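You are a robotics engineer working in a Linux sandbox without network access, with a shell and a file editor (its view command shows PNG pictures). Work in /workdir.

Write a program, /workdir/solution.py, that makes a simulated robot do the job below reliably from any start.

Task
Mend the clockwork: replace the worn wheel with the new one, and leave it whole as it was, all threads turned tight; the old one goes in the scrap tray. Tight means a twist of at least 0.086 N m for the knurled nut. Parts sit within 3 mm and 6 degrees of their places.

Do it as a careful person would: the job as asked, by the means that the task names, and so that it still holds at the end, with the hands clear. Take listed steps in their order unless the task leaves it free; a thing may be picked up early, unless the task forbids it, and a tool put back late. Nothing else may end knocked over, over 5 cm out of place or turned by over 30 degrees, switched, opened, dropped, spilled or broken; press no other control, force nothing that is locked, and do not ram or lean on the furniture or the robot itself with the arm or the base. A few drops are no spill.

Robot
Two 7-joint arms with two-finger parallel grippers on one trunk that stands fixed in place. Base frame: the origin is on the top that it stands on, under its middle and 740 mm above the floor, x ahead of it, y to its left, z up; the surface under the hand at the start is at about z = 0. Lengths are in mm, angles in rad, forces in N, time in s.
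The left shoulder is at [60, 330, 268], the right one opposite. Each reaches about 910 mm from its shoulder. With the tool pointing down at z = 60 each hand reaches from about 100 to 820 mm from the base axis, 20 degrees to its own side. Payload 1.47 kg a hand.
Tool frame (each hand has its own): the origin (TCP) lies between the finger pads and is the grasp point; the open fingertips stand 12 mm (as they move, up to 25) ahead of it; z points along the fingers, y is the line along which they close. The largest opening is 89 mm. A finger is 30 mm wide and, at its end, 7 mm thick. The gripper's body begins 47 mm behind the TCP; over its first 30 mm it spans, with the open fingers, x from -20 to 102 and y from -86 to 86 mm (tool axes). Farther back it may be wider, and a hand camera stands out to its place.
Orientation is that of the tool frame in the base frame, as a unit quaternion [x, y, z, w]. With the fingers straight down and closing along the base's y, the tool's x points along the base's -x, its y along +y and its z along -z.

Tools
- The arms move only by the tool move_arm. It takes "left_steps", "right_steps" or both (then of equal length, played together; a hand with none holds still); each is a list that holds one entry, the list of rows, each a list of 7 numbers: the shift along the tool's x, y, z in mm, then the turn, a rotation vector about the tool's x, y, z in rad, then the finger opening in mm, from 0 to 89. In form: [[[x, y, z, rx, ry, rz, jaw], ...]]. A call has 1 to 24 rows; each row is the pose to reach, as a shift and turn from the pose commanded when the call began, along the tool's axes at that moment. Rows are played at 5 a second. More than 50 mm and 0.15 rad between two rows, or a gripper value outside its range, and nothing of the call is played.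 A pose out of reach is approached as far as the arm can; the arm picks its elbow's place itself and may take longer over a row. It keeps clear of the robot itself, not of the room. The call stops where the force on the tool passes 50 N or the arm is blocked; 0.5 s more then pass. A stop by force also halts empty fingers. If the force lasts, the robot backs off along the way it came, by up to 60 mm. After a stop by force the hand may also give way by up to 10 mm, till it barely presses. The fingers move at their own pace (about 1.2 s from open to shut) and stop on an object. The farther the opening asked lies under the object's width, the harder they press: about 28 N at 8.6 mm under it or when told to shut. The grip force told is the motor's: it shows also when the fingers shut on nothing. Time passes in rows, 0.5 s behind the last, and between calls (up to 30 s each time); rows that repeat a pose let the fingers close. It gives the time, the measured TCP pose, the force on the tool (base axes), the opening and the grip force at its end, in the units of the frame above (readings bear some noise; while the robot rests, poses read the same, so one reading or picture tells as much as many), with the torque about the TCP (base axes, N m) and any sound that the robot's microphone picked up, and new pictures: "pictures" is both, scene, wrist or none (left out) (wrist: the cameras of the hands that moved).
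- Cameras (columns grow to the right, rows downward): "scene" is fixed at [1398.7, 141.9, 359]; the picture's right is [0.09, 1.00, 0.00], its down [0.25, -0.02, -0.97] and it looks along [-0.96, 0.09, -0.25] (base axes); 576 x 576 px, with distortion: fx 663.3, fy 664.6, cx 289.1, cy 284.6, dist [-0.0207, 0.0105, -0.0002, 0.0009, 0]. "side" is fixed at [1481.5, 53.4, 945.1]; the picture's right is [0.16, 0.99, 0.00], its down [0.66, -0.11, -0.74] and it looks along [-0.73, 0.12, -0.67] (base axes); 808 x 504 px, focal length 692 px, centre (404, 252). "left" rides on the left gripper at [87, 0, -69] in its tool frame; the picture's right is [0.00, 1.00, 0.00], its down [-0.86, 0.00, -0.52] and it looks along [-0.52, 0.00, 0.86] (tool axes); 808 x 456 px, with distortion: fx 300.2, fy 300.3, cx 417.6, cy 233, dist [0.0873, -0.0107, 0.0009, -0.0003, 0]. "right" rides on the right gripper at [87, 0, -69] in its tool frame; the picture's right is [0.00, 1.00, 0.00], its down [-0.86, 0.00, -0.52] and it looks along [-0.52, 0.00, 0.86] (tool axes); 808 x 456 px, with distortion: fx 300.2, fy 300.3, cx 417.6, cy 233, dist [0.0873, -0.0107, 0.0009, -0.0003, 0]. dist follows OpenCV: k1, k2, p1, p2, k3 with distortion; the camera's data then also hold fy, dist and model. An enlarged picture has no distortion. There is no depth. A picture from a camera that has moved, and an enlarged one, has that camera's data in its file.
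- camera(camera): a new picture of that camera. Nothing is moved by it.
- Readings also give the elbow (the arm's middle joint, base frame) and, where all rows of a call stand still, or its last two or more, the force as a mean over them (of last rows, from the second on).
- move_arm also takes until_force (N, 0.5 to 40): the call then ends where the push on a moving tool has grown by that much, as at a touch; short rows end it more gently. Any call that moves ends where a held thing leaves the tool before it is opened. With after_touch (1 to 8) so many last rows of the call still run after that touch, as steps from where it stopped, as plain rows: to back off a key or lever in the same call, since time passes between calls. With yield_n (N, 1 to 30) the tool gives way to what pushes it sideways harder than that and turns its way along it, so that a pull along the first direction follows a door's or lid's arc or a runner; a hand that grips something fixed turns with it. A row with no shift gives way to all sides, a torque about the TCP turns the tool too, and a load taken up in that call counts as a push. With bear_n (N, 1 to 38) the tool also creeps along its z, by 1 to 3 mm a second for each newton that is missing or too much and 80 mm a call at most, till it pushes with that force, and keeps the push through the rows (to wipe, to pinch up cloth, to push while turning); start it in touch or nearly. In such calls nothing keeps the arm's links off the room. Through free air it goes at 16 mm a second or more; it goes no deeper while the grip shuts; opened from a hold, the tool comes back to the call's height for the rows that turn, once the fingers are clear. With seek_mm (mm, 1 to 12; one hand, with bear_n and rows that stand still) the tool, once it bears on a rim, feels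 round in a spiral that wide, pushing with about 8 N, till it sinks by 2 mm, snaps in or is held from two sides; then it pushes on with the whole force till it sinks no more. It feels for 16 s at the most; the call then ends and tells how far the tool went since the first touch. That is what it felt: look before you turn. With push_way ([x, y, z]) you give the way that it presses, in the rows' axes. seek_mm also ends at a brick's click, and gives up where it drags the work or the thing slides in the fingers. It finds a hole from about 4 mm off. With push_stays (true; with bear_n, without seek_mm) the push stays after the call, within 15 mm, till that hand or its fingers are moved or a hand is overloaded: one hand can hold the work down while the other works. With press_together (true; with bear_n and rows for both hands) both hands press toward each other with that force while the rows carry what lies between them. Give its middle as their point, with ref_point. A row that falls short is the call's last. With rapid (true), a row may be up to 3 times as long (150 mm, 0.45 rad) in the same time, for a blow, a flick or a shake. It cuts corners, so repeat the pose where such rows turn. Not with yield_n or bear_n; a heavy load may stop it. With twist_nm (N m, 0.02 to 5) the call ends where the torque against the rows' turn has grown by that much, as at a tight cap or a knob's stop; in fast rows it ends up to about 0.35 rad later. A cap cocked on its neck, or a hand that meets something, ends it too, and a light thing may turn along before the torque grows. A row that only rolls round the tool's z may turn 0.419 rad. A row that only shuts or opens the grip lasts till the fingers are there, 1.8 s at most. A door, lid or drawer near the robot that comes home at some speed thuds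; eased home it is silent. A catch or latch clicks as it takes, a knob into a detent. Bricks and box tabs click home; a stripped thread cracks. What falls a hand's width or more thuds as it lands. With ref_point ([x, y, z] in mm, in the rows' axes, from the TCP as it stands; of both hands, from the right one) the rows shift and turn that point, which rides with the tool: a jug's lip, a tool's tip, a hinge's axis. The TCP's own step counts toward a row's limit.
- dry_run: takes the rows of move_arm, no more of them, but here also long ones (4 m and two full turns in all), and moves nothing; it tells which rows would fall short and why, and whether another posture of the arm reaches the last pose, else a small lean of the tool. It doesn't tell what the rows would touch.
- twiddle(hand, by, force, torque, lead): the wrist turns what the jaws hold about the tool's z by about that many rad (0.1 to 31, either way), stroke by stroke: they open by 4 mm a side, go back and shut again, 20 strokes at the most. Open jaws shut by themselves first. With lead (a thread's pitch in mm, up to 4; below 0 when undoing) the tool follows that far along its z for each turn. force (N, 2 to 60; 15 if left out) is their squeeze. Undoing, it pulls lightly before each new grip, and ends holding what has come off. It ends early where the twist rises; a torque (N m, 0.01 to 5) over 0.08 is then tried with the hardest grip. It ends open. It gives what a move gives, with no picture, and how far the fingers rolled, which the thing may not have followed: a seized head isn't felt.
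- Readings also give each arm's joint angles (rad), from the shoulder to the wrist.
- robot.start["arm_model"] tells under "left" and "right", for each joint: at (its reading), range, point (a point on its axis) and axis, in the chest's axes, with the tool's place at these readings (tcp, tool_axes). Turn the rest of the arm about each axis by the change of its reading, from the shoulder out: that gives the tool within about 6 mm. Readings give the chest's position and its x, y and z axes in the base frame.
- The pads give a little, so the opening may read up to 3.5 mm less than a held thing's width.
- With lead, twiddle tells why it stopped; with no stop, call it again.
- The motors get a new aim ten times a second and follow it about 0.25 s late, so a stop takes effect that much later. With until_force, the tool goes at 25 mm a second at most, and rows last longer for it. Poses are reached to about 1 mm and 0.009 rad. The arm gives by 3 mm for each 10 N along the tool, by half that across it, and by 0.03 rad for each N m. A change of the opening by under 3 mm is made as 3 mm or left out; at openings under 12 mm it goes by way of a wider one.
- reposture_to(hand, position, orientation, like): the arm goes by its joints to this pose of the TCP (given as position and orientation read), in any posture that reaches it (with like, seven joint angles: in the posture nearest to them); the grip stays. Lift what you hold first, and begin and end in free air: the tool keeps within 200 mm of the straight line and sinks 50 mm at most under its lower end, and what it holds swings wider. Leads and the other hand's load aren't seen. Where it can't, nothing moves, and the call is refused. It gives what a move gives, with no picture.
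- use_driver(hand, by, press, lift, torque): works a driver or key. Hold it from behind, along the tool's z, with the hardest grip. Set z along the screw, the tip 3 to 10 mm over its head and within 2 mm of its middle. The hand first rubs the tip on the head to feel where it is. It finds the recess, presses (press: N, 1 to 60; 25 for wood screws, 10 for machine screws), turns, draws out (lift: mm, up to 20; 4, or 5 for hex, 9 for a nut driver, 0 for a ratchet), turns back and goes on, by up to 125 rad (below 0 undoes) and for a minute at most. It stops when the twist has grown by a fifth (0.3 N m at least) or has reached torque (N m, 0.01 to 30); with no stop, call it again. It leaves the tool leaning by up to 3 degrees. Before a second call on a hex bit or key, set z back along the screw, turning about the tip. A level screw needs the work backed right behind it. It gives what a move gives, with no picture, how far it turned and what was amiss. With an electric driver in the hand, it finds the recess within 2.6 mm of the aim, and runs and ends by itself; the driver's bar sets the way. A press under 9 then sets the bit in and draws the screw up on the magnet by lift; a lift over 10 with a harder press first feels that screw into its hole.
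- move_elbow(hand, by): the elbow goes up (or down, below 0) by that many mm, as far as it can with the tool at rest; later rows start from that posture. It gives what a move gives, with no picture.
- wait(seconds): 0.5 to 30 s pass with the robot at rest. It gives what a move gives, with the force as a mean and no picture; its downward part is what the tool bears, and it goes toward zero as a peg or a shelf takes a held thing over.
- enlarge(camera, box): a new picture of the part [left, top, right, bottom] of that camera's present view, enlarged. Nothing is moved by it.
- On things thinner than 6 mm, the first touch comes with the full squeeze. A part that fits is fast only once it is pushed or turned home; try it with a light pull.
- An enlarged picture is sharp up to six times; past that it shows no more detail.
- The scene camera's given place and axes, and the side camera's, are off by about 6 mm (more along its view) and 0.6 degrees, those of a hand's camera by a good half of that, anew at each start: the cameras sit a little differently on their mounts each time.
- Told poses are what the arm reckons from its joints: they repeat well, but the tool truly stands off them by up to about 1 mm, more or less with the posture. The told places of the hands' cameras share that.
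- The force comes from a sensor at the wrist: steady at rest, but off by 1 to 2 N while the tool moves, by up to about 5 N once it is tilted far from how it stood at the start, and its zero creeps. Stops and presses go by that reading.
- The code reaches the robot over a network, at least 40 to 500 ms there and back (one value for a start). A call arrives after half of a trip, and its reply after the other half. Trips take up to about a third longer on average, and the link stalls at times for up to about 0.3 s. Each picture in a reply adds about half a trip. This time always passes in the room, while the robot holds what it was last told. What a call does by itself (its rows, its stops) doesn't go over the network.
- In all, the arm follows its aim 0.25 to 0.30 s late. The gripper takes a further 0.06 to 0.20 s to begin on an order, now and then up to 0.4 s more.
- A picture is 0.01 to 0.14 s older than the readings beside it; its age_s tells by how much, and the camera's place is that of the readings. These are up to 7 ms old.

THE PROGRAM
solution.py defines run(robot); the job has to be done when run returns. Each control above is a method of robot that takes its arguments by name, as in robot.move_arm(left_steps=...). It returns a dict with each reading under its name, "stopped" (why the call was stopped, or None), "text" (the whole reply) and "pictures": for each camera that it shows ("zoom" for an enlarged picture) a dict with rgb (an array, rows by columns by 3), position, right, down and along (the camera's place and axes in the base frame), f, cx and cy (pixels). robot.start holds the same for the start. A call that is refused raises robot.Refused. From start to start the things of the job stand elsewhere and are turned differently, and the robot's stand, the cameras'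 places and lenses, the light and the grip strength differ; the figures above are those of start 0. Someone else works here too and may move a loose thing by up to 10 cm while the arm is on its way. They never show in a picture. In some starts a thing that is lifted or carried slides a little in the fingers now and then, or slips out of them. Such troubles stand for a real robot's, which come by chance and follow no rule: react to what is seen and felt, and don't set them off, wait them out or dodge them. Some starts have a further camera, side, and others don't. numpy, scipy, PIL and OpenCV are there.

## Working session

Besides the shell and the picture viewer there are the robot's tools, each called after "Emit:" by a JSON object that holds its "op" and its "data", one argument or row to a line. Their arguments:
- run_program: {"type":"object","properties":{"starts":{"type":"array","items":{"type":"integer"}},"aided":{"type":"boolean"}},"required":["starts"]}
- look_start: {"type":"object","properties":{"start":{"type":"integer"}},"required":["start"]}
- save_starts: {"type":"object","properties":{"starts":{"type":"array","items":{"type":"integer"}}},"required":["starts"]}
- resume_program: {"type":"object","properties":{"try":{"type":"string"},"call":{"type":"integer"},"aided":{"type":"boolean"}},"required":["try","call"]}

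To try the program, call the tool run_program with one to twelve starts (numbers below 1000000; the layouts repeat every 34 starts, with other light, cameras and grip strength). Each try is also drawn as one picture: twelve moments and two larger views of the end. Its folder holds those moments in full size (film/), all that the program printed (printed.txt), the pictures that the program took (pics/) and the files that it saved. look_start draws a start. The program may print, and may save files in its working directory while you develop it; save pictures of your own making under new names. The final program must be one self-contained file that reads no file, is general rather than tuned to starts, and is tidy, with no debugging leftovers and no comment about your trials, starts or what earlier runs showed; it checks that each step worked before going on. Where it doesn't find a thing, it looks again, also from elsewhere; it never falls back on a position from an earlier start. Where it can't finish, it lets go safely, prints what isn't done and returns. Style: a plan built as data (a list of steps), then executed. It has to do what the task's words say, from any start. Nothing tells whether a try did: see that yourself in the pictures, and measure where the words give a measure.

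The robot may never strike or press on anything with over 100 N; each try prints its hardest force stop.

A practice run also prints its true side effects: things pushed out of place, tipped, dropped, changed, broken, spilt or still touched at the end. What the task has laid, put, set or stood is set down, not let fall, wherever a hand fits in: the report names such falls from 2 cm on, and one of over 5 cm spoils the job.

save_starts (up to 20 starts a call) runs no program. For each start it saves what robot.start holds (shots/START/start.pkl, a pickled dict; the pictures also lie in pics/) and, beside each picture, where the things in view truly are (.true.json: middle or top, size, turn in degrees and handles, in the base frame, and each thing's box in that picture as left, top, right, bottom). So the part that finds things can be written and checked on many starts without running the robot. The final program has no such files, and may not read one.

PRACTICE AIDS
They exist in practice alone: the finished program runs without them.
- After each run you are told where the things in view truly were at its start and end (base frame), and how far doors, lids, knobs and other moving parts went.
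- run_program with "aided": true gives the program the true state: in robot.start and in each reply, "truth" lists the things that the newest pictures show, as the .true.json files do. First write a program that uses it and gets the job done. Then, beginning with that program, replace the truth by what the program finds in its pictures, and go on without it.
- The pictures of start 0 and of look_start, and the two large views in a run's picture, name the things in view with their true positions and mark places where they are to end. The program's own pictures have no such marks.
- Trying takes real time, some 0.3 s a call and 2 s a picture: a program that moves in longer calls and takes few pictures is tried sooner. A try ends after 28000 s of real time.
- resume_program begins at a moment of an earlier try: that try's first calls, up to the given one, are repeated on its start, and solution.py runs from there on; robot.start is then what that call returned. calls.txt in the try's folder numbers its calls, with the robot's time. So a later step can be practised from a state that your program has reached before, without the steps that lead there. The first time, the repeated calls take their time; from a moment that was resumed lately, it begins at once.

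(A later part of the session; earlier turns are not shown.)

Emit:
{"op": "run_program", "data": {
  "starts": [0,1,2,5,7,13,14,19,22,25,32,46],
  "aided": true
}}

```text
start 0: the program ran to its end; ended at 41 s after 30 calls; force stops 0; side effects: none; picture: runs/015_start0/film.png
truly, at the start (base frame, mm): barrel wheel middle [573.0, 212.0, 50.0], turned 45.0 degrees; six spoke wheel middle [598.0, 238.0, 53.0], turned 45.0 degrees; escape wheel middle [643.0, 282.0, 60.0], turned 45.0 degrees; new wheel middle [518.0, -35.0, 21.0], turned -85.0 degrees; movement bridge middle [605.0, 244.0, 85.0], turned 45.0 degrees; knurled nut middle [539.0, 179.0, 98.0], turned 45.0 degrees; knurled nut middle [670.0, 309.0, 98.0], turned 45.0 degrees; worn wheel middle [621.0, 261.0, 57.0], turned 45.0 degrees; scrap tray top [803.0, 258.0, 16.0], turned 45.0 degrees; clock leaflet middle [479.0, 473.0, 133.0], turned 34.0 degrees; clockwork middle [605.0, 244.0, 55.0], turned 45.0 degrees; green project board middle [647.0, 202.0, 16.0], turned 45.0 degrees
truly, at the end (base frame, mm): barrel wheel middle [573.0, 212.0, 50.0], turned 45.0 degrees; six spoke wheel middle [598.0, 238.0, 53.0], turned 45.0 degrees; escape wheel middle [643.0, 282.0, 60.0], turned 45.0 degrees; new wheel middle [518.0, -35.0, 21.0], turned -85.0 degrees; movement bridge middle [605.0, 244.0, 85.0], turned 45.0 degrees; knurled nut middle [539.0, 179.0, 98.0], turned 45.0 degrees; knurled nut middle [670.0, 309.0, 98.0], turned 45.0 degrees; worn wheel middle [621.0, 261.0, 57.0], turned 45.0 degrees; scrap tray top [803.0, 258.0, 16.0], turned 45.0 degrees; clockwork middle [605.0, 244.0, 55.0], turned 45.0 degrees; green project board middle [647.0, 202.0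, 16.0], turned 45.0 degrees; scrap tray middle [803.0, 258.0, 23.0], turned 45.0 degrees; clock leaflet middle [479.0, 473.0, 133.0], turned 34.0 degrees
right t 3.4 p [ 569.2 -466.1  361.7] err [-0.3  0.4  0. ] w 88.7 gf 0.0 F [-0.3  0.1  0. ] T [ 0.   -0.03  0.  ] q [-0.22  0.18 -0.04  1.43  0.01  1.53 -2.6 ] stop None
 t 8.8 p [661.5 145.2 339.5] err [0. 0. 0.] w 88.7 gf 0.2 F [-0.2 -0.2 -0.3] T [ 0.02 -0.04  0.  ] q [ 0.28  0.68  0.04  0.76 -0.02  1.71 -0.48] stop None
cal t 10.6 p [590.7 201.7 250.3] err [-0.2  0.1  0.3] w 88.7 gf 0.1 F [ 0.  -0.2 -0.1] T [0.03 0.   0.  ] q [ 0.21  0.24  0.03  1.67 -0.01  1.23 -0.54] stop None
cal t 14.0 p [647.2 258.  250.4] err [-0.2 -0.1  0.4] w 88.7 gf 0.1 F [-0.2 -0.1 -0.1] T [ 0.01 -0.03  0.01] q [ 0.26  0.41 -0.18  1.44  0.08  1.29  0.86] stop None
cal t 15.6 p [607.1 246.6 160.2] err [-0.7 -0.2  0.2] w 88.7 gf 0.1 F [-0.1  0.  -0.2] T [-0.01 -0.03  0.  ] q [ 0.3   0.34 -0.17  1.8   0.07  1.    0.89] stop None
cal t 19.2 p [607.5 247.2 160.4] err [-0.3  0.4  0.4] w 88.7 gf 0.1 F [-0.1 -0.3 -0.3] T [ 0.04 -0.03  0.  ] q [ 0.15  0.34  0.    1.8   0.    1.   -0.64] stop None
cal t 22.7 p [607.5 247.1 160.2] err [-0.3  0.3  0.2] w 88.7 gf 0.0 F [-0.1 -0.2  0. ] T [ 0.02 -0.01  0.  ] q [-0.05  0.35  0.22  1.8  -0.09  1.   -2.14] stop None
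cal t 24.3 p [607.3 246.8 250.3] err [-0.5 -0.   0.3] w 88.7 gf 0.1 F [ 0.  -0.4 -0.5] T [0.06 0.   0.  ] q [-0.05  0.27  0.23  1.64 -0.07  1.23 -2.16] stop None
shut t 40.9 p [661.5 145.  340.8] err [-0.1 -0.   0.8] w 0.0 gf 22.7 F [-0.1 -0.4  0. ] T [ 0.05 -0.02  0.  ] q [ 0.17  0.69  0.29  0.76 -0.18  1.71 -0.42] stop None

start 1: the program ran to its end; ended at 41 s after 30 calls; force stops 0; side effects: none; picture: runs/015_start1/film.png
truly, at the start (base frame, mm): barrel wheel middle [502.0, 212.0, 50.0], turned 45.0 degrees; six spoke wheel middle [527.0, 238.0, 53.0], turned 45.0 degrees; escape wheel middle [572.0, 282.0, 60.0], turned 45.0 degrees; new wheel middle [521.0, 79.0, 33.0], turned 89.0 degrees; movement bridge middle [534.0, 244.0, 85.0], turned 45.0 degrees; knurled nut middle [469.0, 179.0, 98.0], turned 45.0 degrees; knurled nut middle [599.0, 309.0, 98.0], turned 45.0 degrees; worn wheel middle [551.0, 261.0, 57.0], turned 45.0 degrees; scrap tray top [672.0, 191.0, 16.0], turned -71.0 degrees; clock leaflet middle [349.0, 448.0, 133.0], turned 56.0 degrees; clockwork middle [534.0, 244.0, 55.0], turned 45.0 degrees; green project board middle [576.0, 202.0, 16.0], turned 45.0 degrees; scrap tray middle [672.0, 191.0, 23.0], turned -71.0 degrees
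truly, at the end (base frame, mm): barrel wheel middle [502.0, 212.0, 50.0], turned 45.0 degrees; six spoke wheel middle [527.0, 238.0, 53.0], turned 45.0 degrees; escape wheel middle [572.0, 282.0, 60.0], turned 45.0 degrees; new wheel middle [521.0, 79.0, 33.0], turned 89.0 degrees; movement bridge middle [534.0, 244.0, 85.0], turned 45.0 degrees; knurled nut middle [469.0, 179.0, 98.0], turned 45.0 degrees; knurled nut middle [599.0, 309.0, 98.0], turned 45.0 degrees; worn wheel middle [551.0, 261.0, 57.0], turned 45.0 degrees; scrap tray top [672.0, 191.0, 16.0], turned -71.0 degrees; clockwork middle [534.0, 244.0, 55.0], turned 45.0 degrees; scrap tray middle [672.0, 191.0, 23.0], turned -71.0 degrees; green project board middle [576.0, 202.0, 16.0], turned 45.0 degrees
right t 4.4 p [ 533.2 -456.6  351.3] err [-0.4  0.3 -0.8] w 88.8 gf 0.0 F [-0.2  0.4  0.1] T [-0.07 -0.03  0.  ] q [ 0.13  0.05 -0.41  1.63  0.02  1.47 -2.33] stop None
 t 10.1 p [590.7 144.8 340.1] err [0. 0. 0.] w 88.8 gf 0.1 F [-0.1 -0.2 -0.1] T [ 0.03 -0.02  0.01] q [ 0.3   0.31  0.05  1.32 -0.02  1.51 -0.44] stop None
cal t 11.8 p [519.6 201.7 249.4] err [-0.3  0.1 -0.6] w 88.8 gf 0.0 F [ 0.   0.1 -0.2] T [ 0.    0.   -0.01] q [ 0.25  0.01  0.02  1.97  0.    1.16 -0.52] stop None
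cal t 15.1 p [576.1 258.2 249.6] err [-0.3  0.1 -0.4] w 88.8 gf 0.1 F [-0.1  0.2  0. ] T [-0.02 -0.02  0.  ] q [ 0.21  0.16 -0.08  1.78  0.02  1.2   0.91] stop None
cal t 16.6 p [536.4 246.5 159.6] err [-0.4 -0.3 -0.4] w 88.8 gf 0.1 F [ 0.   0.3 -0.1] T [-0.03 -0.01  0.  ] q [ 0.24  0.12 -0.07  2.1   0.01  0.92  0.95] stop None
cal t 20.1 p [536.3 246.8 159.2] err [-0.5 -0.  -0.8] w 88.8 gf 0.1 F [ 0.1  0.1 -0.1] T [-0.02  0.02  0.  ] q [ 0.14  0.13  0.04  2.1  -0.    0.92 -0.61] stop None
cal t 23.5 p [536.5 246.6 159.8] err [-0.3 -0.2 -0.2] w 88.8 gf 0.1 F [ 0.1  0.  -0.4] T [0.01 0.02 0.  ] q [ 0.04  0.13  0.13  2.1  -0.02  0.92 -2.17] stop None
cal t 25.0 p [536.7 247.3 249.9] err [-0.1  0.5 -0.1] w 88.8 gf 0.1 F [ 0.2 -0.2 -0.3] T [0.03 0.03 0.  ] q [ 0.04  0.03  0.13  1.94 -0.    1.17 -2.18] stop None
shut t 40.6 p [589.8 145.3 339.6] err [-0.8  0.3 -0.4] w 0.0 gf 22.7 F [ 0.2 -0.1  0.1] T [0.01 0.03 0.  ] q [-0.    0.33  0.43  1.34 -0.13  1.5  -0.36] stop None

start 2: the program ran to its end; ended at 40 s after 30 calls; force stops 0; side effects: none; picture: runs/015_start2/film.png
truly, at the start (base frame, mm): barrel wheel middle [537.0, 248.0, 50.0], turned 45.0 degrees; six spoke wheel middle [563.0, 273.0, 53.0], turned 45.0 degrees; escape wheel middle [607.0, 318.0, 60.0], turned 45.0 degrees; new wheel middle [470.0, 101.0, 33.0], turned -36.0 degrees; movement bridge middle [569.0, 279.0, 85.0], turned 45.0 degrees; knurled nut middle [504.0, 214.0, 98.0], turned 45.0 degrees; knurled nut middle [634.0, 344.0, 98.0], turned 45.0 degrees; worn wheel middle [586.0, 296.0, 57.0], turned 45.0 degrees; scrap tray top [767.0, 294.0, 16.0], turned 45.0 degrees; clock leaflet middle [358.0, 401.0, 133.0], turned 39.0 degrees; clockwork middle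 [569.0, 279.0, 55.0], turned 45.0 degrees; green project board middle [612.0, 237.0, 16.0], turned 45.0 degrees
truly, at the end (base frame, mm): barrel wheel middle [537.0, 248.0, 50.0], turned 45.0 degrees; six spoke wheel middle [563.0, 273.0, 53.0], turned 45.0 degrees; escape wheel middle [607.0, 318.0, 60.0], turned 45.0 degrees; new wheel middle [470.0, 101.0, 33.0], turned -36.0 degrees; movement bridge middle [569.0, 279.0, 85.0], turned 45.0 degrees; knurled nut middle [504.0, 214.0, 98.0], turned 45.0 degrees; knurled nut middle [634.0, 344.0, 98.0], turned 45.0 degrees; worn wheel middle [586.0, 296.0, 57.0], turned 45.0 degrees; scrap tray top [767.0, 294.0, 16.0], turned 45.0 degrees; clockwork middle [569.0, 279.0, 55.0], turned 45.0 degrees; green project board middle [612.0, 237.0, 16.0], turned 45.0 degrees; scrap tray middle [767.0, 294.0, 23.0], turned 45.0 degrees; clock leaflet middle [358.0, 401.0, 133.0], turned 39.0 degrees
right t 4.6 p [ 545.1 -460.6  327.8] err [-0.6 -0.5  0.3] w 88.8 gf 0.0 F [0.1 0.1 0.1] T [-0.03  0.02  0.  ] q [ 0.12  0.09 -0.41  1.66  0.04  1.41 -2.31] stop None
 t 9.9 p [625.2 179.4 339.9] err [0. 0. 0.] w 88.8 gf 0.0 F [-0.2 -0.4  0.3] T [ 0.04 -0.01  0.  ] q [ 0.24  0.41  0.03  1.18 -0.01  1.55 -0.52] stop None
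cal t 11.6 p [555.4 237.6 250. ] err [0.5 1.  0. ] w 88.8 gf 0.1 F [ 0.  -0.1  0.3] T [0.02 0.01 0.  ] q [ 0.18  0.1   0.01  1.86 -0.    1.18 -0.6 ] stop None
cal t 14.9 p [611.9 293.9 250.1] err [0.5 0.8 0.1] w 88.8 gf 0.0 F [-0.2  0.   0.3] T [ 0.   -0.04  0.  ] q [ 0.19  0.27 -0.15  1.64  0.04  1.24  0.82] stop None
cal t 16.4 p [572.3 282.  159.9] err [ 0.5  0.2 -0.1] w 88.8 gf 0.2 F [ 0.  -0.1  0.2] T [0.01 0.01 0.01] q [ 0.22  0.22 -0.13  1.97  0.03  0.96  0.85] stop None
cal t 19.8 p [572.4 281.9 159.5] err [ 0.6  0.1 -0.5] w 88.8 gf 0.1 F [-0.2 -0.1  0.1] T [ 0.02 -0.02 -0.01] q [ 0.07  0.22  0.03  1.97 -0.01  0.95 -0.69] stop None
cal t 23.1 p [572.6 281.8 160. ] err [ 0.8 -0.   0. ] w 88.8 gf 0.1 F [-0.1  0.1  0.2] T [-0.02  0.    0.  ] q [-0.08  0.22  0.18  1.98 -0.05  0.95 -2.22] stop None
cal t 24.6 p [572.4 282.2 250.2] err [0.6 0.4 0.2] w 88.8 gf 0.1 F [-0.1  0.   0.1] T [ 0.   -0.01  0.  ] q [-0.08  0.14  0.19  1.81 -0.03  1.19 -2.24] stop None
shut t 40.1 p [625.1 181.  339.8] err [-0.5  1.  -0.2] w 0.0 gf 22.2 F [-0.3  0.1  0.2] T [-0.01 -0.05  0.  ] q [ 0.03  0.42  0.32  1.19 -0.13  1.55 -0.45] stop None

start 5: the program ran to its end; ended at 38 s after 30 calls; force stops 0; side effects: none; picture: runs/015_start5/film.png
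truly, at the start (base frame, mm): barrel wheel middle [537.0, 177.0, 50.0], turned 45.0 degrees; six spoke wheel middle [563.0, 202.0, 53.0], turned 45.0 degrees; escape wheel middle [607.0, 247.0, 60.0], turned 45.0 degrees; new wheel middle [444.0, 10.0, 21.0], turned -100.0 degrees; movement bridge middle [569.0, 209.0, 85.0], turned 45.0 degrees; knurled nut middle [504.0, 144.0, 98.0], turned 45.0 degrees; knurled nut middle [634.0, 274.0, 98.0], turned 45.0 degrees; worn wheel middle [586.0, 226.0, 57.0], turned 45.0 degrees; scrap tray top [767.0, 223.0, 16.0], turned 45.0 degrees; clock leaflet middle [456.0, 466.0, 133.0], turned 46.0 degrees; clockwork middle [569.0, 209.0, 55.0], turned 45.0 degrees; green project board middle [612.0, 166.0, 16.0], turned 45.0 degrees
truly, at the end (base frame, mm): barrel wheel middle [537.0, 177.0, 50.0], turned 45.0 degrees; six spoke wheel middle [563.0, 202.0, 53.0], turned 45.0 degrees; escape wheel middle [607.0, 247.0, 60.0], turned 45.0 degrees; new wheel middle [444.0, 10.0, 21.0], turned -100.0 degrees; movement bridge middle [569.0, 209.0, 85.0], turned 45.0 degrees; knurled nut middle [504.0, 144.0, 98.0], turned 45.0 degrees; knurled nut middle [634.0, 274.0, 98.0], turned 45.0 degrees; worn wheel middle [586.0, 226.0, 57.0], turned 45.0 degrees; scrap tray top [767.0, 223.0, 16.0], turned 45.0 degrees; clockwork middle [569.0, 209.0, 55.0], turned 45.0 degrees; green project board middle [612.0, 166.0, 16.0], turned 45.0 degrees; scrap tray middle [767.0, 223.0, 23.0], turned 45.0 degrees
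right t 1.6 p [ 532.8 -456.4  306.7] err [-0.   0.3 -0.2] w 88.8 gf 0.0 F [0.1 0.3 0. ] T [-0.04  0.02  0.  ] q [-1.46  0.98  1.89  1.7  -0.93  1.75 -2.48] stop None
 t 7.0 p [625.5 110.3 340. ] err [0. 0. 0.] w 88.8 gf 0.1 F [ 0.1  0.  -0.2] T [0.01 0.02 0.  ] q [ 0.36  0.53  0.03  1.   -0.01  1.62 -0.41] stop None
cal t 8.7 p [554.7 166.5 249.3] err [-0.2 -0.1 -0.7] w 88.8 gf 0.1 F [-0.1 -0.1 -0.1] T [ 0.01 -0.03  0.  ] q [ 0.3   0.16  0.01  1.78 -0.    1.2  -0.46] stop None
cal t 12.0 p [612.3 222.6 249.7] err [ 0.9 -0.5 -0.3] w 88.8 gf 0.1 F [-0.1 -0.2  0.2] T [ 0.03 -0.02  0.  ] q [ 0.33  0.31 -0.16  1.59  0.05  1.25  0.94] stop None
cal t 13.5 p [572.1 211.2 159.9] err [ 0.3 -0.6 -0.1] w 88.8 gf 0.0 F [ 0.  -0.1  0. ] T [0.01 0.   0.  ] q [ 0.36  0.26 -0.14  1.92  0.04  0.97  0.98] stop None
cal t 16.9 p [572.1 210.9 159.8] err [ 0.3 -0.9 -0.2] w 88.8 gf 0.1 F [ 0.3  0.2 -0.1] T [-0.03  0.03  0.  ] q [ 0.19  0.25  0.04  1.93 -0.01  0.96 -0.55] stop None
cal t 20.4 p [572.4 211.6 159.9] err [ 0.6 -0.2 -0.1] w 88.8 gf 0.0 F [-0.1  0.  -0.2] T [ 0.   -0.01  0.  ] q [ 0.02  0.26  0.22  1.93 -0.07  0.96 -2.08] stop None
cal t 22.1 p [572.2 211.9 250.7] err [0.4 0.1 0.7] w 88.8 gf 0.0 F [ 0.1  0.  -0.1] T [ 0.    0.03 -0.01] q [ 0.02  0.17  0.23  1.77 -0.04  1.2  -2.1 ] stop None
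shut t 38.0 p [625.7 110.1 340. ] err [0.1 0.1 0. ] w 0.0 gf 20.2 F [0. 0. 0.] T [ 0.   -0.01  0.  ] q [ 0.18  0.54  0.32  1.01 -0.16  1.61 -0.34] stop None

start 7: the program ran to its end; ended at 42 s after 30 calls; force stops 0; side effects: none; picture: runs/015_start7/film.png
truly, at the start (base frame, mm): barrel wheel middle [396.0, 248.0, 50.0], turned 45.0 degrees; six spoke wheel middle [421.0, 273.0, 53.0], turned 45.0 degrees; escape wheel middle [466.0, 318.0, 60.0], turned 45.0 degrees; new wheel middle [458.0, 103.0, 33.0], turned 38.0 degrees; movement bridge middle [428.0, 279.0, 85.0], turned 45.0 degrees; knurled nut middle [363.0, 214.0, 98.0], turned 45.0 degrees; knurled nut middle [493.0, 344.0, 98.0], turned 45.0 degrees; worn wheel middle [445.0, 296.0, 57.0], turned 45.0 degrees; scrap tray top [626.0, 294.0, 16.0], turned 45.0 degrees; clock leaflet middle [326.0, 507.0, 133.0], turned 37.0 degrees; green project board middle [470.0, 237.0, 16.0], turned 45.0 degrees; clockwork middle [428.0, 279.0, 55.0], turned 45.0 degrees
truly, at the end (base frame, mm): barrel wheel middle [396.0, 248.0, 50.0], turned 45.0 degrees; six spoke wheel middle [421.0, 273.0, 53.0], turned 45.0 degrees; escape wheel middle [466.0, 318.0, 60.0], turned 45.0 degrees; new wheel middle [458.0, 103.0, 33.0], turned 38.0 degrees; movement bridge middle [428.0, 279.0, 85.0], turned 45.0 degrees; knurled nut middle [363.0, 214.0, 98.0], turned 45.0 degrees; knurled nut middle [493.0, 344.0, 98.0], turned 45.0 degrees; worn wheel middle [445.0, 296.0, 57.0], turned 45.0 degrees; scrap tray top [626.0, 294.0, 16.0], turned 45.0 degrees; clockwork middle [428.0, 279.0, 55.0], turned 45.0 degrees; green project board middle [470.0, 237.0, 16.0], turned 45.0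 degrees; scrap tray middle [626.0, 294.0, 23.0], turned 45.0 degrees; clock leaflet middle [326.0, 507.0, 133.0], turned 37.0 degrees
right t 4.1 p [ 569.2 -466.3  362.6] err [-0.   0.1  0.1] w 88.8 gf 0.1 F [ 0.  -0.1 -0.3] T [0.   0.01 0.01] q [-0.08  0.19 -0.21  1.42  0.04  1.53 -2.47] stop None
 t 9.1 p [484.7 180.1 340.2] err [0. 0. 0.] w 88.8 gf 0.1 F [-0.3  0.3  0.8] T [-0.05 -0.05 -0.01] q [ 0.28 -0.1   0.06  1.83  0.01  1.41 -0.45] stop None
cal t 10.9 p [413.2 237.2 249.8] err [-0.7  0.6 -0.2] w 88.8 gf 0.1 F [-0.4 -0.5  0.4] T [ 0.08 -0.06  0.  ] q [ 0.29 -0.37 -0.03  2.34 -0.01  1.17 -0.52] stop None
cal t 14.4 p [469.6 293.3 249.5] err [-0.8  0.2 -0.5] w 88.8 gf 0.0 F [-0.4 -0.3  0. ] T [ 0.04 -0.06  0.  ] q [ 0.03 -0.21  0.06  2.2   0.01  1.15  0.87] stop None
cal t 16.1 p [430.3 281.9 159.8] err [-0.5  0.1 -0.2] w 88.8 gf 0.0 F [-0.4  0.6 -0.3] T [-0.1  -0.06  0.  ] q [ 0.04 -0.23  0.08  2.49  0.02  0.88  0.9 ] stop None
cal t 19.8 p [430.7 281.6 159.7] err [-0.1 -0.2 -0.3] w 88.8 gf 0.1 F [0.  0.  0.4] T [ 0.   -0.01  0.  ] q [ 0.21 -0.23 -0.08  2.49 -0.03  0.88 -0.63] stop None
cal t 23.4 p [430.3 281.6 159.2] err [-0.5 -0.2 -0.8] w 88.8 gf 0.1 F [0.1 0.2 0. ] T [-0.02  0.02 -0.01] q [ 0.38 -0.24 -0.25  2.49 -0.07  0.88 -2.16] stop None
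cal t 25.1 p [430.2 281.6 249.7] err [-0.6 -0.2 -0.3] w 88.8 gf 0.0 F [ 0.   0.  -0.1] T [-0.01 -0.01 -0.01] q [ 0.38 -0.35 -0.23  2.32 -0.08  1.16 -2.15] stop None
shut t 42.1 p [484.7 180.4 340.3] err [0.1 0.4 0.3] w 0.0 gf 20.4 F [-0.1 -0.1 -0.2] T [ 0.02 -0.02 -0.01] q [-0.12 -0.11  0.42  1.83  0.05  1.41 -0.48] stop None

start 13: the program ran to its end; ended at 43 s after 30 calls; force stops 0; side effects: none; picture: runs/015_start13/film.png
truly, at the start (base frame, mm): barrel wheel middle [537.0, 247.0, 50.0], turned 45.0 degrees; six spoke wheel middle [563.0, 273.0, 53.0], turned 45.0 degrees; escape wheel middle [607.0, 317.0, 60.0], turned 45.0 degrees; new wheel middle [436.0, 180.0, 33.0], turned 90.0 degrees; movement bridge middle [569.0, 279.0, 85.0], turned 45.0 degrees; knurled nut middle [504.0, 214.0, 98.0], turned 45.0 degrees; knurled nut middle [634.0, 344.0, 98.0], turned 45.0 degrees; worn wheel middle [586.0, 296.0, 57.0], turned 45.0 degrees; scrap tray top [767.0, 293.0, 16.0], turned 45.0 degrees; clock leaflet middle [382.0, 456.0, 133.0], turned 58.0 degrees; clockwork middle [569.0, 279.0, 55.0], turned 45.0 degrees
truly, at the end (base frame, mm): barrel wheel middle [537.0, 247.0, 50.0], turned 45.0 degrees; six spoke wheel middle [563.0, 273.0, 53.0], turned 45.0 degrees; escape wheel middle [607.0, 317.0, 60.0], turned 45.0 degrees; new wheel middle [436.0, 180.0, 33.0], turned 90.0 degrees; movement bridge middle [569.0, 279.0, 85.0], turned 45.0 degrees; knurled nut middle [504.0, 214.0, 98.0], turned 45.0 degrees; knurled nut middle [634.0, 344.0, 98.0], turned 45.0 degrees; worn wheel middle [586.0, 296.0, 57.0], turned 45.0 degrees; scrap tray top [767.0, 293.0, 16.0], turned 45.0 degrees; clockwork middle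 [569.0, 279.0, 55.0], turned 45.0 degrees; green project board middle [612.0, 237.0, 16.0], turned 45.0 degrees; scrap tray middle [767.0, 293.0, 23.0], turned 45.0 degrees; clock leaflet middle [382.0, 456.0, 133.0], turned 58.0 degrees
right t 1.7 p [ 644.7 -486.2  215.7] err [ 0.1  0.4 -0.6] w 88.9 gf 0.1 F [ 0.  -0.1  0.2] T [ 0.01 -0.01  0.01] q [ 0.32  0.61 -0.81  1.42  0.45  1.3   2.88] stop None
 t 7.1 p [625.7 179.9 339.4] err [0. 0. 0.] w 88.9 gf 0.1 F [0.4 0.1 0.2] T [-0.01  0.06  0.  ] q [ 0.24  0.41  0.03  1.17 -0.01  1.56 -0.52] stop None
cal t 9.2 p [554.4 236.8 250.4] err [-0.5  0.2  0.4] w 88.9 gf 0.1 F [-0.2 -0.1  0.1] T [ 0.01 -0.02  0.  ] q [ 0.18  0.09  0.01  1.86 -0.    1.18 -0.59] stop None
cal t 12.9 p [611.  293.4 250.3] err [-0.4  0.3  0.3] w 88.9 gf 0.1 F [ 0.2 -0.1  0.1] T [0.02 0.03 0.  ] q [ 0.19  0.27 -0.14  1.64  0.04  1.24  0.83] stop None
cal t 14.8 p [571.9 281.4 160. ] err [ 0.1 -0.4  0. ] w 88.9 gf 0.0 F [0.  0.  0.1] T [-0.01  0.    0.  ] q [ 0.21  0.22 -0.13  1.98  0.03  0.95  0.86] stop None
cal t 19.1 p [572.2 281.3 160.5] err [ 0.4 -0.5  0.5] w 88.9 gf 0.1 F [0.  0.  0.1] T [0.   0.01 0.  ] q [ 0.07  0.21  0.03  1.98 -0.    0.95 -0.68] stop None
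cal t 23.1 p [572.  281.4 160.8] err [ 0.2 -0.4  0.8] w 88.9 gf 0.0 F [ 0.2 -0.1  0.1] T [0.01 0.02 0.  ] q [-0.08  0.22  0.18  1.97 -0.05  0.95 -2.22] stop None
cal t 25.0 p [571.8 281.8 250.7] err [-0.  -0.   0.7] w 88.9 gf 0.0 F [ 0.2 -0.2  0. ] T [0.03 0.04 0.  ] q [-0.08  0.13  0.19  1.82 -0.03  1.19 -2.24] stop None
shut t 42.9 p [625.  180.5 340.2] err [-0.6  0.5  0.2] w 0.0 gf 20.3 F [0.1 0.1 0.2] T [-0.01  0.03 -0.01] q [ 0.08  0.41  0.25  1.19 -0.1   1.55 -0.47] stop None

start 14: the program ran to its end; ended at 48 s after 30 calls; force stops 0; side effects: none; picture: runs/015_start14/film.png
truly, at the start (base frame, mm): barrel wheel middle [502.0, 283.0, 50.0], turned 45.0 degrees; six spoke wheel middle [527.0, 308.0, 53.0], turned 45.0 degrees; escape wheel middle [572.0, 353.0, 60.0], turned 45.0 degrees; new wheel middle [417.0, 81.0, 21.0], turned -30.0 degrees; movement bridge middle [534.0, 315.0, 85.0], turned 45.0 degrees; knurled nut middle [469.0, 250.0, 98.0], turned 45.0 degrees; knurled nut middle [599.0, 380.0, 98.0], turned 45.0 degrees; worn wheel middle [551.0, 332.0, 57.0], turned 45.0 degrees; scrap tray top [660.0, 255.0, 16.0], turned 127.0 degrees; clock leaflet middle [438.0, 523.0, 133.0], turned 36.0 degrees; clockwork middle [534.0, 315.0, 55.0], turned 45.0 degrees; green project board middle [576.0, 272.0, 16.0], turned 45.0 degrees; scrap tray middle [660.0, 255.0, 23.0], turned 127.0 degrees
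truly, at the end (base frame, mm): barrel wheel middle [502.0, 283.0, 50.0], turned 45.0 degrees; six spoke wheel middle [527.0, 308.0, 53.0], turned 45.0 degrees; escape wheel middle [572.0, 353.0, 60.0], turned 45.0 degrees; new wheel middle [417.0, 81.0, 21.0], turned -30.0 degrees; movement bridge middle [534.0, 315.0, 85.0], turned 45.0 degrees; knurled nut middle [469.0, 250.0, 98.0], turned 45.0 degrees; knurled nut middle [599.0, 380.0, 98.0], turned 45.0 degrees; worn wheel middle [551.0, 332.0, 57.0], turned 45.0 degrees; scrap tray top [660.0, 255.0, 16.0], turned 127.0 degrees; scrap tray middle [660.0, 255.0, 23.0], turned 127.0 degrees; clockwork middle [534.0, 315.0, 55.0], turned 45.0 degrees; green project board middle [576.0, 272.0, 16.0], turned 45.0 degrees; clock leaflet middle [438.0, 523.0, 133.0], turned 36.0 degrees
right t 4.2 p [ 582.5 -469.9  327.6] err [0.1 0.1 0.2] w 88.8 gf 0.0 F [0.1 0.3 0. ] T [-0.03  0.02 -0.01] q [-0.05  0.22 -0.25  1.49  0.06  1.44 -2.45] stop None
 t 9.8 p [590.6 215.5 339.4] err [0. 0. 0.] w 88.8 gf 0.0 F [-0.3  0.  -0.1] T [ 0.01 -0.03  0.  ] q [ 0.19  0.23  0.03  1.44 -0.01  1.48 -0.57] stop None
cal t 12.0 p [519.2 273.3 250.9] err [-0.7  0.7  0.9] w 88.8 gf 0.0 F [ 0.2  0.2 -0.6] T [-0.02  0.03  0.  ] q [ 0.13 -0.04 -0.01  2.02  0.    1.16 -0.66] stop None
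cal t 15.8 p [575.7 329.8 250.5] err [-0.7  0.7  0.5] w 88.8 gf 0.0 F [-0.2 -0.4 -0.1] T [ 0.06 -0.01  0.01] q [ 0.09  0.14 -0.1   1.8   0.01  1.2   0.78] stop None
cal t 17.8 p [535.4 318.3 160.9] err [-1.4  0.5  0.9] w 88.8 gf 0.0 F [ 0.4  0.2 -0.1] T [-0.02  0.04  0.01] q [ 0.1   0.1  -0.08  2.12  0.01  0.92  0.81] stop None
cal t 22.1 p [536.1 318.4 160.8] err [-0.7  0.6  0.8] w 88.8 gf 0.0 F [-0.1 -0.3 -0.1] T [0.07 0.   0.01] q [ 0.03  0.1  -0.    2.12 -0.    0.92 -0.75] stop None
cal t 26.3 p [535.9 318.2 160.3] err [-0.9  0.4  0.3] w 88.8 gf 0.1 F [-0.1 -0.2  0. ] T [ 0.02 -0.01  0.  ] q [-0.05  0.1   0.08  2.13 -0.02  0.92 -2.31] stop None
cal t 28.3 p [536.1 318.4 251. ] err [-0.7  0.6  1. ] w 88.8 gf 0.1 F [-0.2 -0.4 -0.3] T [ 0.07 -0.01 -0.01] q [-0.05  0.01  0.08  1.96 -0.    1.17 -2.33] stop None
shut t 47.6 p [590.  216.9 340. ] err [-0.6  0.9  0. ] w 0.0 gf 17.3 F [-0.4 -0.3 -0.3] T [ 0.05 -0.04  0.01] q [-0.07  0.24  0.34  1.43 -0.09  1.48 -0.52] stop None

start 19: the program ran to its end; ended at 37 s after 30 calls; force stops 0; side effects: none; picture: runs/015_start19/film.png
truly, at the start (base frame, mm): barrel wheel middle [537.0, 247.0, 50.0], turned 45.0 degrees; six spoke wheel middle [563.0, 273.0, 53.0], turned 45.0 degrees; escape wheel middle [607.0, 317.0, 60.0], turned 45.0 degrees; new wheel middle [498.0, 8.0, 21.0], turned -157.0 degrees; movement bridge middle [569.0, 279.0, 85.0], turned 45.0 degrees; knurled nut middle [504.0, 214.0, 98.0], turned 45.0 degrees; knurled nut middle [634.0, 344.0, 98.0], turned 45.0 degrees; worn wheel middle [586.0, 296.0, 57.0], turned 45.0 degrees; scrap tray top [767.0, 293.0, 16.0], turned 45.0 degrees; clock leaflet middle [447.0, 503.0, 133.0], turned 54.0 degrees; clockwork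 middle [569.0, 279.0, 55.0], turned 45.0 degrees; green project board middle [612.0, 237.0, 16.0], turned 45.0 degrees
truly, at the end (base frame, mm): barrel wheel middle [537.0, 247.0, 50.0], turned 45.0 degrees; six spoke wheel middle [563.0, 273.0, 53.0], turned 45.0 degrees; escape wheel middle [607.0, 317.0, 60.0], turned 45.0 degrees; new wheel middle [498.0, 8.0, 21.0], turned -157.0 degrees; movement bridge middle [569.0, 279.0, 85.0], turned 45.0 degrees; knurled nut middle [504.0, 214.0, 98.0], turned 45.0 degrees; knurled nut middle [634.0, 344.0, 98.0], turned 45.0 degrees; worn wheel middle [586.0, 296.0, 57.0], turned 45.0 degrees; scrap tray top [767.0, 293.0, 16.0], turned 45.0 degrees; clockwork middle [569.0, 279.0, 55.0], turned 45.0 degrees; green project board middle [612.0, 237.0, 16.0], turned 45.0 degrees; scrap tray middle [767.0, 293.0, 23.0], turned 45.0 degrees; clock leaflet middle [447.0, 503.0, 133.0], turned 54.0 degrees
right t 1.6 p [ 532.8 -456.6  343.5] err [-0.4  0.2  0.1] w 88.8 gf 0.0 F [ 0.3 -0.1  0. ] T [0.03 0.04 0.01] q [ 1.6  -0.63 -1.4   1.63 -0.62  1.62 -2.68] stop None
 t 5.3 p [626.2 180.5 339.6] err [0. 0. 0.] w 88.8 gf 0.1 F [ 0.  -0.2 -0.1] T [ 0.02  0.   -0.01] q [ 0.27  0.42 -0.01  1.17  0.    1.56 -0.52] stop None
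cal t 7.0 p [554.7 236.5 249.9] err [-0.2 -0.1 -0.1] w 88.8 gf 0.1 F [ 0.2 -0.3 -0.1] T [0.05 0.03 0.  ] q [ 0.21  0.09 -0.03  1.87  0.01  1.18 -0.61] stop None
cal t 10.4 p [611.7 292.6 249.8] err [ 0.3 -0.5 -0.2] w 88.8 gf 0.1 F [0.1 0.  0.1] T [0. 0. 0.] q [ 0.22  0.27 -0.18  1.65  0.05  1.23  0.81] stop None
cal t 11.9 p [572.3 280.9 159.9] err [ 0.5 -0.9 -0.1] w 88.8 gf 0.1 F [-0.1 -0.1  0.1] T [ 0.02 -0.01  0.  ] q [ 0.25  0.22 -0.16  1.98  0.05  0.95  0.84] stop None
cal t 15.4 p [572.4 281.2 160.4] err [ 0.6 -0.6  0.4] w 88.8 gf 0.0 F [ 0.2 -0.1  0.1] T [0.02 0.02 0.  ] q [ 0.1   0.22 -0.    1.98  0.    0.95 -0.7 ] stop None
cal t 18.9 p [572.4 281.3 160. ] err [ 0.6 -0.5  0. ] w 88.8 gf 0.0 F [0.2 0.4 0.2] T [-0.05  0.03  0.  ] q [-0.05  0.22  0.15  1.97 -0.04  0.95 -2.24] stop None
cal t 20.4 p [571.9 281.  250.1] err [ 0.1 -0.8  0.1] w 88.8 gf 0.0 F [ 0.1 -0.2 -0.1] T [0.03 0.02 0.  ] q [-0.06  0.13  0.16  1.82 -0.02  1.19 -2.25] stop None
shut t 37.2 p [624.6 179.8 339.8] err [-1.  -0.2 -0.2] w 0.0 gf 21.9 F [ 0.2  0.2 -0.1] T [-0.02  0.02  0.  ] q [ 0.    0.42  0.37  1.2  -0.15  1.54 -0.45] stop None

start 22: the program ran to its end; ended at 38 s after 30 calls; force stops 0; side effects: none; picture: runs/015_start22/film.png
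truly, at the start (base frame, mm): barrel wheel middle [431.0, 212.0, 50.0], turned 45.0 degrees; six spoke wheel middle [457.0, 238.0, 53.0], turned 45.0 degrees; escape wheel middle [501.0, 282.0, 60.0], turned 45.0 degrees; new wheel middle [368.0, 110.0, 33.0], turned 173.0 degrees; movement bridge middle [463.0, 244.0, 85.0], turned 45.0 degrees; knurled nut middle [398.0, 179.0, 98.0], turned 45.0 degrees; knurled nut middle [528.0, 309.0, 98.0], turned 45.0 degrees; worn wheel middle [480.0, 261.0, 57.0], turned 45.0 degrees; scrap tray top [661.0, 258.0, 16.0], turned 45.0 degrees; clock leaflet middle [330.0, 376.0, 133.0], turned 45.0 degrees; clockwork middle [463.0, 244.0, 55.0], turned 45.0 degrees
truly, at the end (base frame, mm): barrel wheel middle [431.0, 212.0, 50.0], turned 45.0 degrees; six spoke wheel middle [457.0, 238.0, 53.0], turned 45.0 degrees; escape wheel middle [501.0, 282.0, 60.0], turned 45.0 degrees; new wheel middle [368.0, 110.0, 33.0], turned 173.0 degrees; movement bridge middle [463.0, 244.0, 85.0], turned 45.0 degrees; knurled nut middle [398.0, 179.0, 98.0], turned 45.0 degrees; knurled nut middle [528.0, 309.0, 98.0], turned 45.0 degrees; worn wheel middle [480.0, 261.0, 57.0], turned 45.0 degrees; scrap tray top [661.0, 258.0, 16.0], turned 45.0 degrees; clockwork middle [463.0, 244.0, 55.0], turned 45.0 degrees; green project board middle [506.0, 202.0, 16.0], turned 45.0 degrees; scrap tray middle [661.0, 258.0, 23.0], turned 45.0 degrees; clock leaflet middle [330.0, 376.0, 133.0], turned 45.0 degrees
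right t 1.6 p [ 643.5 -485.8  216.3] err [-0.6  0.7  0.2] w 88.7 gf 0.0 F [0.  0.1 0.1] T [ 0.   -0.01  0.01] q [-0.93  0.67  0.96  1.42 -0.55  1.33 -2.83] stop None
 t 6.7 p [519.4 144.2 340.2] err [0. 0. 0.] w 88.7 gf 0.1 F [ 0.3 -0.1 -0.1] T [0.02 0.05 0.  ] q [ 0.28  0.06  0.11  1.65 -0.01  1.43 -0.39] stop None
cal t 8.5 p [448.5 202.  249.7] err [-0.4  0.4 -0.3] w 88.7 gf 0.0 F [ 0.1 -0.1 -0.1] T [0.02 0.01 0.  ] q [ 0.35 -0.21 -0.04  2.21  0.    1.15 -0.47] stop None
cal t 11.8 p [505.1 258.9 249.4] err [-0.3  0.8 -0.6] w 88.7 gf 0.0 F [ 0.1 -0.2 -0.1] T [0.03 0.   0.  ] q [ 0.17 -0.07 -0.02  2.06  0.01  1.16  0.94] stop None
cal t 13.4 p [465.1 247.  159.7] err [-0.7  0.2 -0.3] w 88.7 gf 0.0 F [ 0.1 -0.1  0.2] T [0.03 0.02 0.01] q [ 0.19 -0.09  0.01  2.36  0.01  0.88  0.98] stop None
cal t 16.9 p [465.4 247.1 159.3] err [-0.4  0.3 -0.7] w 88.7 gf 0.0 F [ 0.1 -0.3 -0.2] T [0.05 0.01 0.  ] q [ 0.25 -0.09 -0.05  2.36 -0.    0.88 -0.58] stop None
cal t 20.4 p [465.2 246.9 159.6] err [-0.6  0.1 -0.4] w 88.7 gf 0.1 F [ 0.  -0.1 -0.1] T [0.02 0.   0.  ] q [ 0.32 -0.09 -0.12  2.35 -0.01  0.89 -2.14] stop None
cal t 21.9 p [465.3 247.3 249.6] err [-0.5  0.5 -0.4] w 88.7 gf 0.1 F [0.  0.  0.2] T [0.   0.01 0.01] q [ 0.32 -0.2  -0.11  2.19 -0.02  1.15 -2.13] stop None
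shut t 37.8 p [519.7 146.6 339.9] err [ 0.1  1.6 -0.1] w 0.0 gf 20.9 F [0.  0.  0.2] T [0.01 0.   0.01] q [ 0.09  0.06  0.29  1.66 -0.01  1.43 -0.39] stop None

start 25: the program ran to its end; ended at 38 s after 30 calls; force stops 0; side effects: none; picture: runs/015_start25/film.png
truly, at the start (base frame, mm): barrel wheel middle [573.0, 212.0, 50.0], turned 45.0 degrees; six spoke wheel middle [598.0, 238.0, 53.0], turned 45.0 degrees; escape wheel middle [643.0, 282.0, 60.0], turned 45.0 degrees; new wheel middle [504.0, 77.0, 33.0], turned 14.0 degrees; movement bridge middle [605.0, 244.0, 85.0], turned 45.0 degrees; knurled nut middle [540.0, 179.0, 98.0], turned 45.0 degrees; knurled nut middle [670.0, 309.0, 98.0], turned 45.0 degrees; worn wheel middle [622.0, 261.0, 57.0], turned 45.0 degrees; scrap tray top [739.0, 179.0, 16.0], turned 175.0 degrees; clock leaflet middle [386.0, 383.0, 133.0], turned 38.0 degrees; clockwork middle [605.0, 244.0, 55.0], turned 45.0 degrees
truly, at the end (base frame, mm): barrel wheel middle [573.0, 212.0, 50.0], turned 45.0 degrees; six spoke wheel middle [598.0, 238.0, 53.0], turned 45.0 degrees; escape wheel middle [643.0, 282.0, 60.0], turned 45.0 degrees; new wheel middle [504.0, 77.0, 33.0], turned 14.0 degrees; movement bridge middle [605.0, 244.0, 85.0], turned 45.0 degrees; knurled nut middle [540.0, 179.0, 98.0], turned 45.0 degrees; knurled nut middle [670.0, 309.0, 98.0], turned 45.0 degrees; worn wheel middle [622.0, 261.0, 57.0], turned 45.0 degrees; scrap tray top [739.0, 179.0, 16.0], turned 175.0 degrees; scrap tray middle [739.0, 179.0, 23.0], turned 175.0 degrees; clockwork middle [605.0, 244.0, 55.0], turned 45.0 degrees; green project board middle [647.0, 202.0, 16.0], turned 45.0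 degrees; clock leaflet middle [386.0, 383.0, 133.0], turned 38.0 degrees
right t 1.6 p [ 532.6 -456.7  335.3] err [-0.5  0.1  0.2] w 88.8 gf 0.1 F [-0.1  0.1  0. ] T [ 0.   -0.02 -0.01] q [ 1.59 -0.65 -1.4   1.66 -0.63  1.6  -2.68] stop None
 t 6.9 p [661.6 144.8 340. ] err [0. 0. 0.] w 88.8 gf 0.2 F [0.2 0.  0.1] T [0.   0.03 0.  ] q [ 0.29  0.68  0.03  0.76 -0.02  1.7  -0.48] stop None
cal t 8.6 p [590.3 201.6 249.8] err [-0.6  0.  -0.2] w 88.8 gf 0.0 F [ 0.1 -0.1 -0.1] T [0.01 0.01 0.  ] q [ 0.22  0.25  0.02  1.67 -0.    1.23 -0.55] stop None
cal t 12.0 p [647.7 258.  249.2] err [ 0.3 -0.1 -0.8] w 88.8 gf 0.1 F [ 0.1  0.  -0.2] T [0.   0.01 0.  ] q [ 0.27  0.42 -0.19  1.43  0.08  1.3   0.85] stop None
cal t 13.6 p [607.5 246.5 160.2] err [-0.3 -0.3  0.2] w 88.8 gf 0.1 F [0.2 0.1 0.1] T [-0.02  0.03  0.  ] q [ 0.31  0.35 -0.18  1.8   0.07  1.01  0.88] stop None
cal t 17.1 p [607.4 246.6 159.8] err [-0.4 -0.2 -0.2] w 88.8 gf 0.2 F [ 0.1 -0.2  0.1] T [0.03 0.01 0.  ] q [ 0.11  0.34  0.04  1.8  -0.01  1.   -0.63] stop None
cal t 20.6 p [607.4 247.  159.8] err [-0.4  0.2 -0.2] w 88.8 gf 0.0 F [0.1 0.  0.1] T [0.   0.01 0.  ] q [-0.04  0.35  0.21  1.8  -0.08  1.01 -2.15] stop None
cal t 22.1 p [606.7 247.2 250.1] err [-1.1  0.4  0.1] w 88.8 gf 0.0 F [0. 0. 0.] T [0.01 0.   0.  ] q [-0.05  0.28  0.23  1.64 -0.06  1.24 -2.17] stop None
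shut t 38.0 p [661.4 145.2 340. ] err [-0.2  0.2  0. ] w 0.0 gf 22.5 F [0.1 0.1 0. ] T [-0.02  0.02  0.01] q [ 0.19  0.69  0.24  0.75 -0.15  1.72 -0.43] stop None

start 32: the program ran to its end; ended at 46 s after 30 calls; force stops 0; side effects: none; picture: runs/015_start32/film.png
truly, at the start (base frame, mm): barrel wheel middle [537.0, 247.0, 50.0], turned 45.0 degrees; six spoke wheel middle [563.0, 273.0, 53.0], turned 45.0 degrees; escape wheel middle [607.0, 317.0, 60.0], turned 45.0 degrees; new wheel middle [552.0, 122.0, 33.0], turned 81.0 degrees; movement bridge middle [569.0, 279.0, 85.0], turned 45.0 degrees; knurled nut middle [504.0, 214.0, 98.0], turned 45.0 degrees; knurled nut middle [634.0, 344.0, 98.0], turned 45.0 degrees; worn wheel middle [586.0, 296.0, 57.0], turned 45.0 degrees; scrap tray top [700.0, 208.0, 16.0], turned -162.0 degrees; clock leaflet middle [404.0, 444.0, 82.0], turned 51.0 degrees; clockwork middle [569.0, 279.0, 55.0], turned 45.0 degrees
truly, at the end (base frame, mm): barrel wheel middle [537.0, 247.0, 50.0], turned 45.0 degrees; six spoke wheel middle [563.0, 273.0, 53.0], turned 45.0 degrees; escape wheel middle [607.0, 317.0, 60.0], turned 45.0 degrees; new wheel middle [552.0, 122.0, 33.0], turned 81.0 degrees; movement bridge middle [569.0, 279.0, 85.0], turned 45.0 degrees; knurled nut middle [504.0, 214.0, 98.0], turned 45.0 degrees; knurled nut middle [634.0, 344.0, 98.0], turned 45.0 degrees; worn wheel middle [586.0, 296.0, 57.0], turned 45.0 degrees; scrap tray top [700.0, 208.0, 16.0], turned -162.0 degrees; scrap tray middle [700.0, 208.0, 23.0], turned -162.0 degrees; clockwork middle [569.0, 279.0, 55.0], turned 45.0 degrees; green project board middle [612.0, 237.0, 16.0], turned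 45.0 degrees; clock leaflet middle [404.0, 444.0, 82.0], turned 51.0 degrees
right t 3.9 p [ 565.6 -465.2  366.4] err [-0.7  0.5 -0.6] w 88.8 gf 0.1 F [ 0.1  0.1 -0.2] T [0.   0.05 0.01] q [-0.04  0.18 -0.26  1.43  0.05  1.54 -2.49] stop None
 t 9.3 p [625.6 180.1 339.6] err [0. 0. 0.] w 88.8 gf 0.0 F [-0.2  0.1 -0.2] T [-0.01 -0.02 -0.01] q [ 0.23  0.41  0.04  1.18 -0.02  1.55 -0.52] stop None
cal t 11.4 p [554.5 236.3 250.2] err [-0.4 -0.3  0.2] w 88.8 gf 0.1 F [0.2 0.1 0.1] T [-0.01  0.02 -0.01] q [ 0.16  0.1   0.02  1.86  0.    1.18 -0.6 ] stop None
cal t 15.3 p [611.1 292.2 249.9] err [-0.3 -0.9 -0.1] w 88.8 gf 0.1 F [-0.1 -0.1  0. ] T [ 0.01 -0.02  0.  ] q [ 0.18  0.27 -0.13  1.64  0.04  1.23  0.83] stop None
cal t 17.2 p [571.  281.4 160.2] err [-0.8 -0.4  0.2] w 88.8 gf 0.1 F [ 0.1  0.1 -0.2] T [-0.02  0.01 -0.01] q [ 0.2   0.21 -0.12  1.98  0.04  0.95  0.85] stop None
cal t 21.3 p [571.5 280.9 160.4] err [-0.3 -0.9  0.4] w 88.8 gf 0.1 F [-0.1  0.   0. ] T [-0.02  0.   -0.01] q [ 0.06  0.22  0.04  1.97 -0.01  0.95 -0.68] stop None
cal t 25.4 p [571.5 281.2 159.9] err [-0.3 -0.6 -0.1] w 88.8 gf 0.2 F [-0.1 -0.1 -0.4] T [ 0.01 -0.02  0.  ] q [-0.09  0.22  0.2   1.98 -0.04  0.95 -2.23] stop None
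cal t 27.3 p [571.4 281.6 249.9] err [-0.4 -0.2 -0.1] w 88.8 gf 0.1 F [-0.2  0.1 -0.2] T [-0.03 -0.05 -0.01] q [-0.1   0.13  0.2   1.82 -0.02  1.19 -2.25] stop None
shut t 45.9 p [625.3 179.6 340.2] err [-0.3 -0.4  0.2] w 0.0 gf 22.6 F [-0.1  0.   0.1] T [-0.01 -0.02 -0.01] q [ 0.03  0.42  0.33  1.18 -0.13  1.55 -0.45] stop None

start 46: the program ran to its end; ended at 37 s after 30 calls; force stops 0; side effects: none; picture: runs/015_start46/film.png
truly, at the start (base frame, mm): barrel wheel middle [573.0, 212.0, 50.0], turned 45.0 degrees; six spoke wheel middle [598.0, 238.0, 53.0], turned 45.0 degrees; escape wheel middle [643.0, 282.0, 60.0], turned 45.0 degrees; new wheel middle [552.0, 74.0, 33.0], turned 24.0 degrees; movement bridge middle [605.0, 244.0, 85.0], turned 45.0 degrees; knurled nut middle [540.0, 179.0, 98.0], turned 45.0 degrees; knurled nut middle [670.0, 309.0, 98.0], turned 45.0 degrees; worn wheel middle [622.0, 261.0, 57.0], turned 45.0 degrees; scrap tray top [803.0, 258.0, 16.0], turned 45.0 degrees; clock leaflet middle [512.0, 414.0, 133.0], turned 47.0 degrees; clockwork middle [605.0, 244.0, 55.0], turned 45.0 degrees; green project board middle [647.0, 202.0, 16.0], turned 45.0 degrees
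truly, at the end (base frame, mm): barrel wheel middle [573.0, 212.0, 50.0], turned 45.0 degrees; six spoke wheel middle [598.0, 238.0, 53.0], turned 45.0 degrees; escape wheel middle [643.0, 282.0, 60.0], turned 45.0 degrees; new wheel middle [552.0, 74.0, 33.0], turned 24.0 degrees; movement bridge middle [605.0, 244.0, 85.0], turned 45.0 degrees; knurled nut middle [540.0, 179.0, 98.0], turned 45.0 degrees; knurled nut middle [670.0, 309.0, 98.0], turned 45.0 degrees; worn wheel middle [622.0, 261.0, 57.0], turned 45.0 degrees; scrap tray top [803.0, 258.0, 16.0], turned 45.0 degrees; clockwork middle [605.0, 244.0, 55.0], turned 45.0 degrees; green project board middle [647.0, 202.0, 16.0], turned 45.0 degrees; scrap tray middle [803.0, 258.0, 23.0], turned 45.0 degrees; clock leaflet middle [512.0, 414.0, 133.0], turned 47.0 degrees
right t 1.6 p [ 420.6 -426.5  272.4] err [-0.4  0.2  0.1] w 89.0 gf 0.0 F [-0.3 -0.1  0. ] T [ 0.02 -0.04  0.01] q [ 0.85 -0.62 -0.89  2.24 -0.48  1.35 -2.71] stop None
 t 6.9 p [662.  144.9 339.7] err [0. 0. 0.] w 89.0 gf 0.0 F [ 0.1 -0.1  0. ] T [ 0.01  0.02 -0.01] q [ 0.29  0.69  0.01  0.73 -0.01  1.72 -0.48] stop None
cal t 8.6 p [590.8 201.7 249.3] err [-0.1  0.1 -0.7] w 89.0 gf 0.2 F [ 0.1  0.  -0.1] T [0.   0.02 0.01] q [ 0.23  0.24  0.01  1.68  0.    1.22 -0.55] stop None
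cal t 11.9 p [648.  258.  250.1] err [ 0.6 -0.1  0.1] w 89.0 gf 0.0 F [ 0.   0.  -0.1] T [0.   0.01 0.  ] q [ 0.28  0.42 -0.2   1.44  0.09  1.29  0.85] stop None
cal t 13.4 p [608.5 246.8 159.6] err [ 0.7 -0.  -0.4] w 89.0 gf 0.1 F [0.  0.  0.1] T [ 0.   -0.01 -0.01] q [ 0.32  0.35 -0.19  1.8   0.08  1.    0.88] stop None
cal t 16.8 p [608.4 246.9 159.6] err [ 0.6  0.1 -0.4] w 89.0 gf 0.1 F [0.  0.1 0.1] T [-0.02  0.01  0.  ] q [ 0.12  0.34  0.03  1.8  -0.01  1.   -0.63] stop None
cal t 20.2 p [608.5 246.9 159.6] err [ 0.7  0.1 -0.4] w 89.0 gf 0.1 F [0.  0.  0.1] T [ 0.   -0.01  0.  ] q [-0.08  0.35  0.26  1.8  -0.1   1.   -2.14] stop None
cal t 21.6 p [607.6 246.6 249.7] err [-0.2 -0.2 -0.3] w 89.0 gf 0.1 F [0.  0.  0.1] T [0.   0.01 0.  ] q [-0.08  0.28  0.27  1.64 -0.07  1.23 -2.16] stop None
shut t 37.0 p [661.  145.2 340.1] err [-0.6  0.2  0.1] w 0.0 gf 22.9 F [0.  0.  0.1] T [0. 0. 0.] q [ 0.16  0.68  0.29  0.78 -0.18  1.7  -0.42] stop None
```

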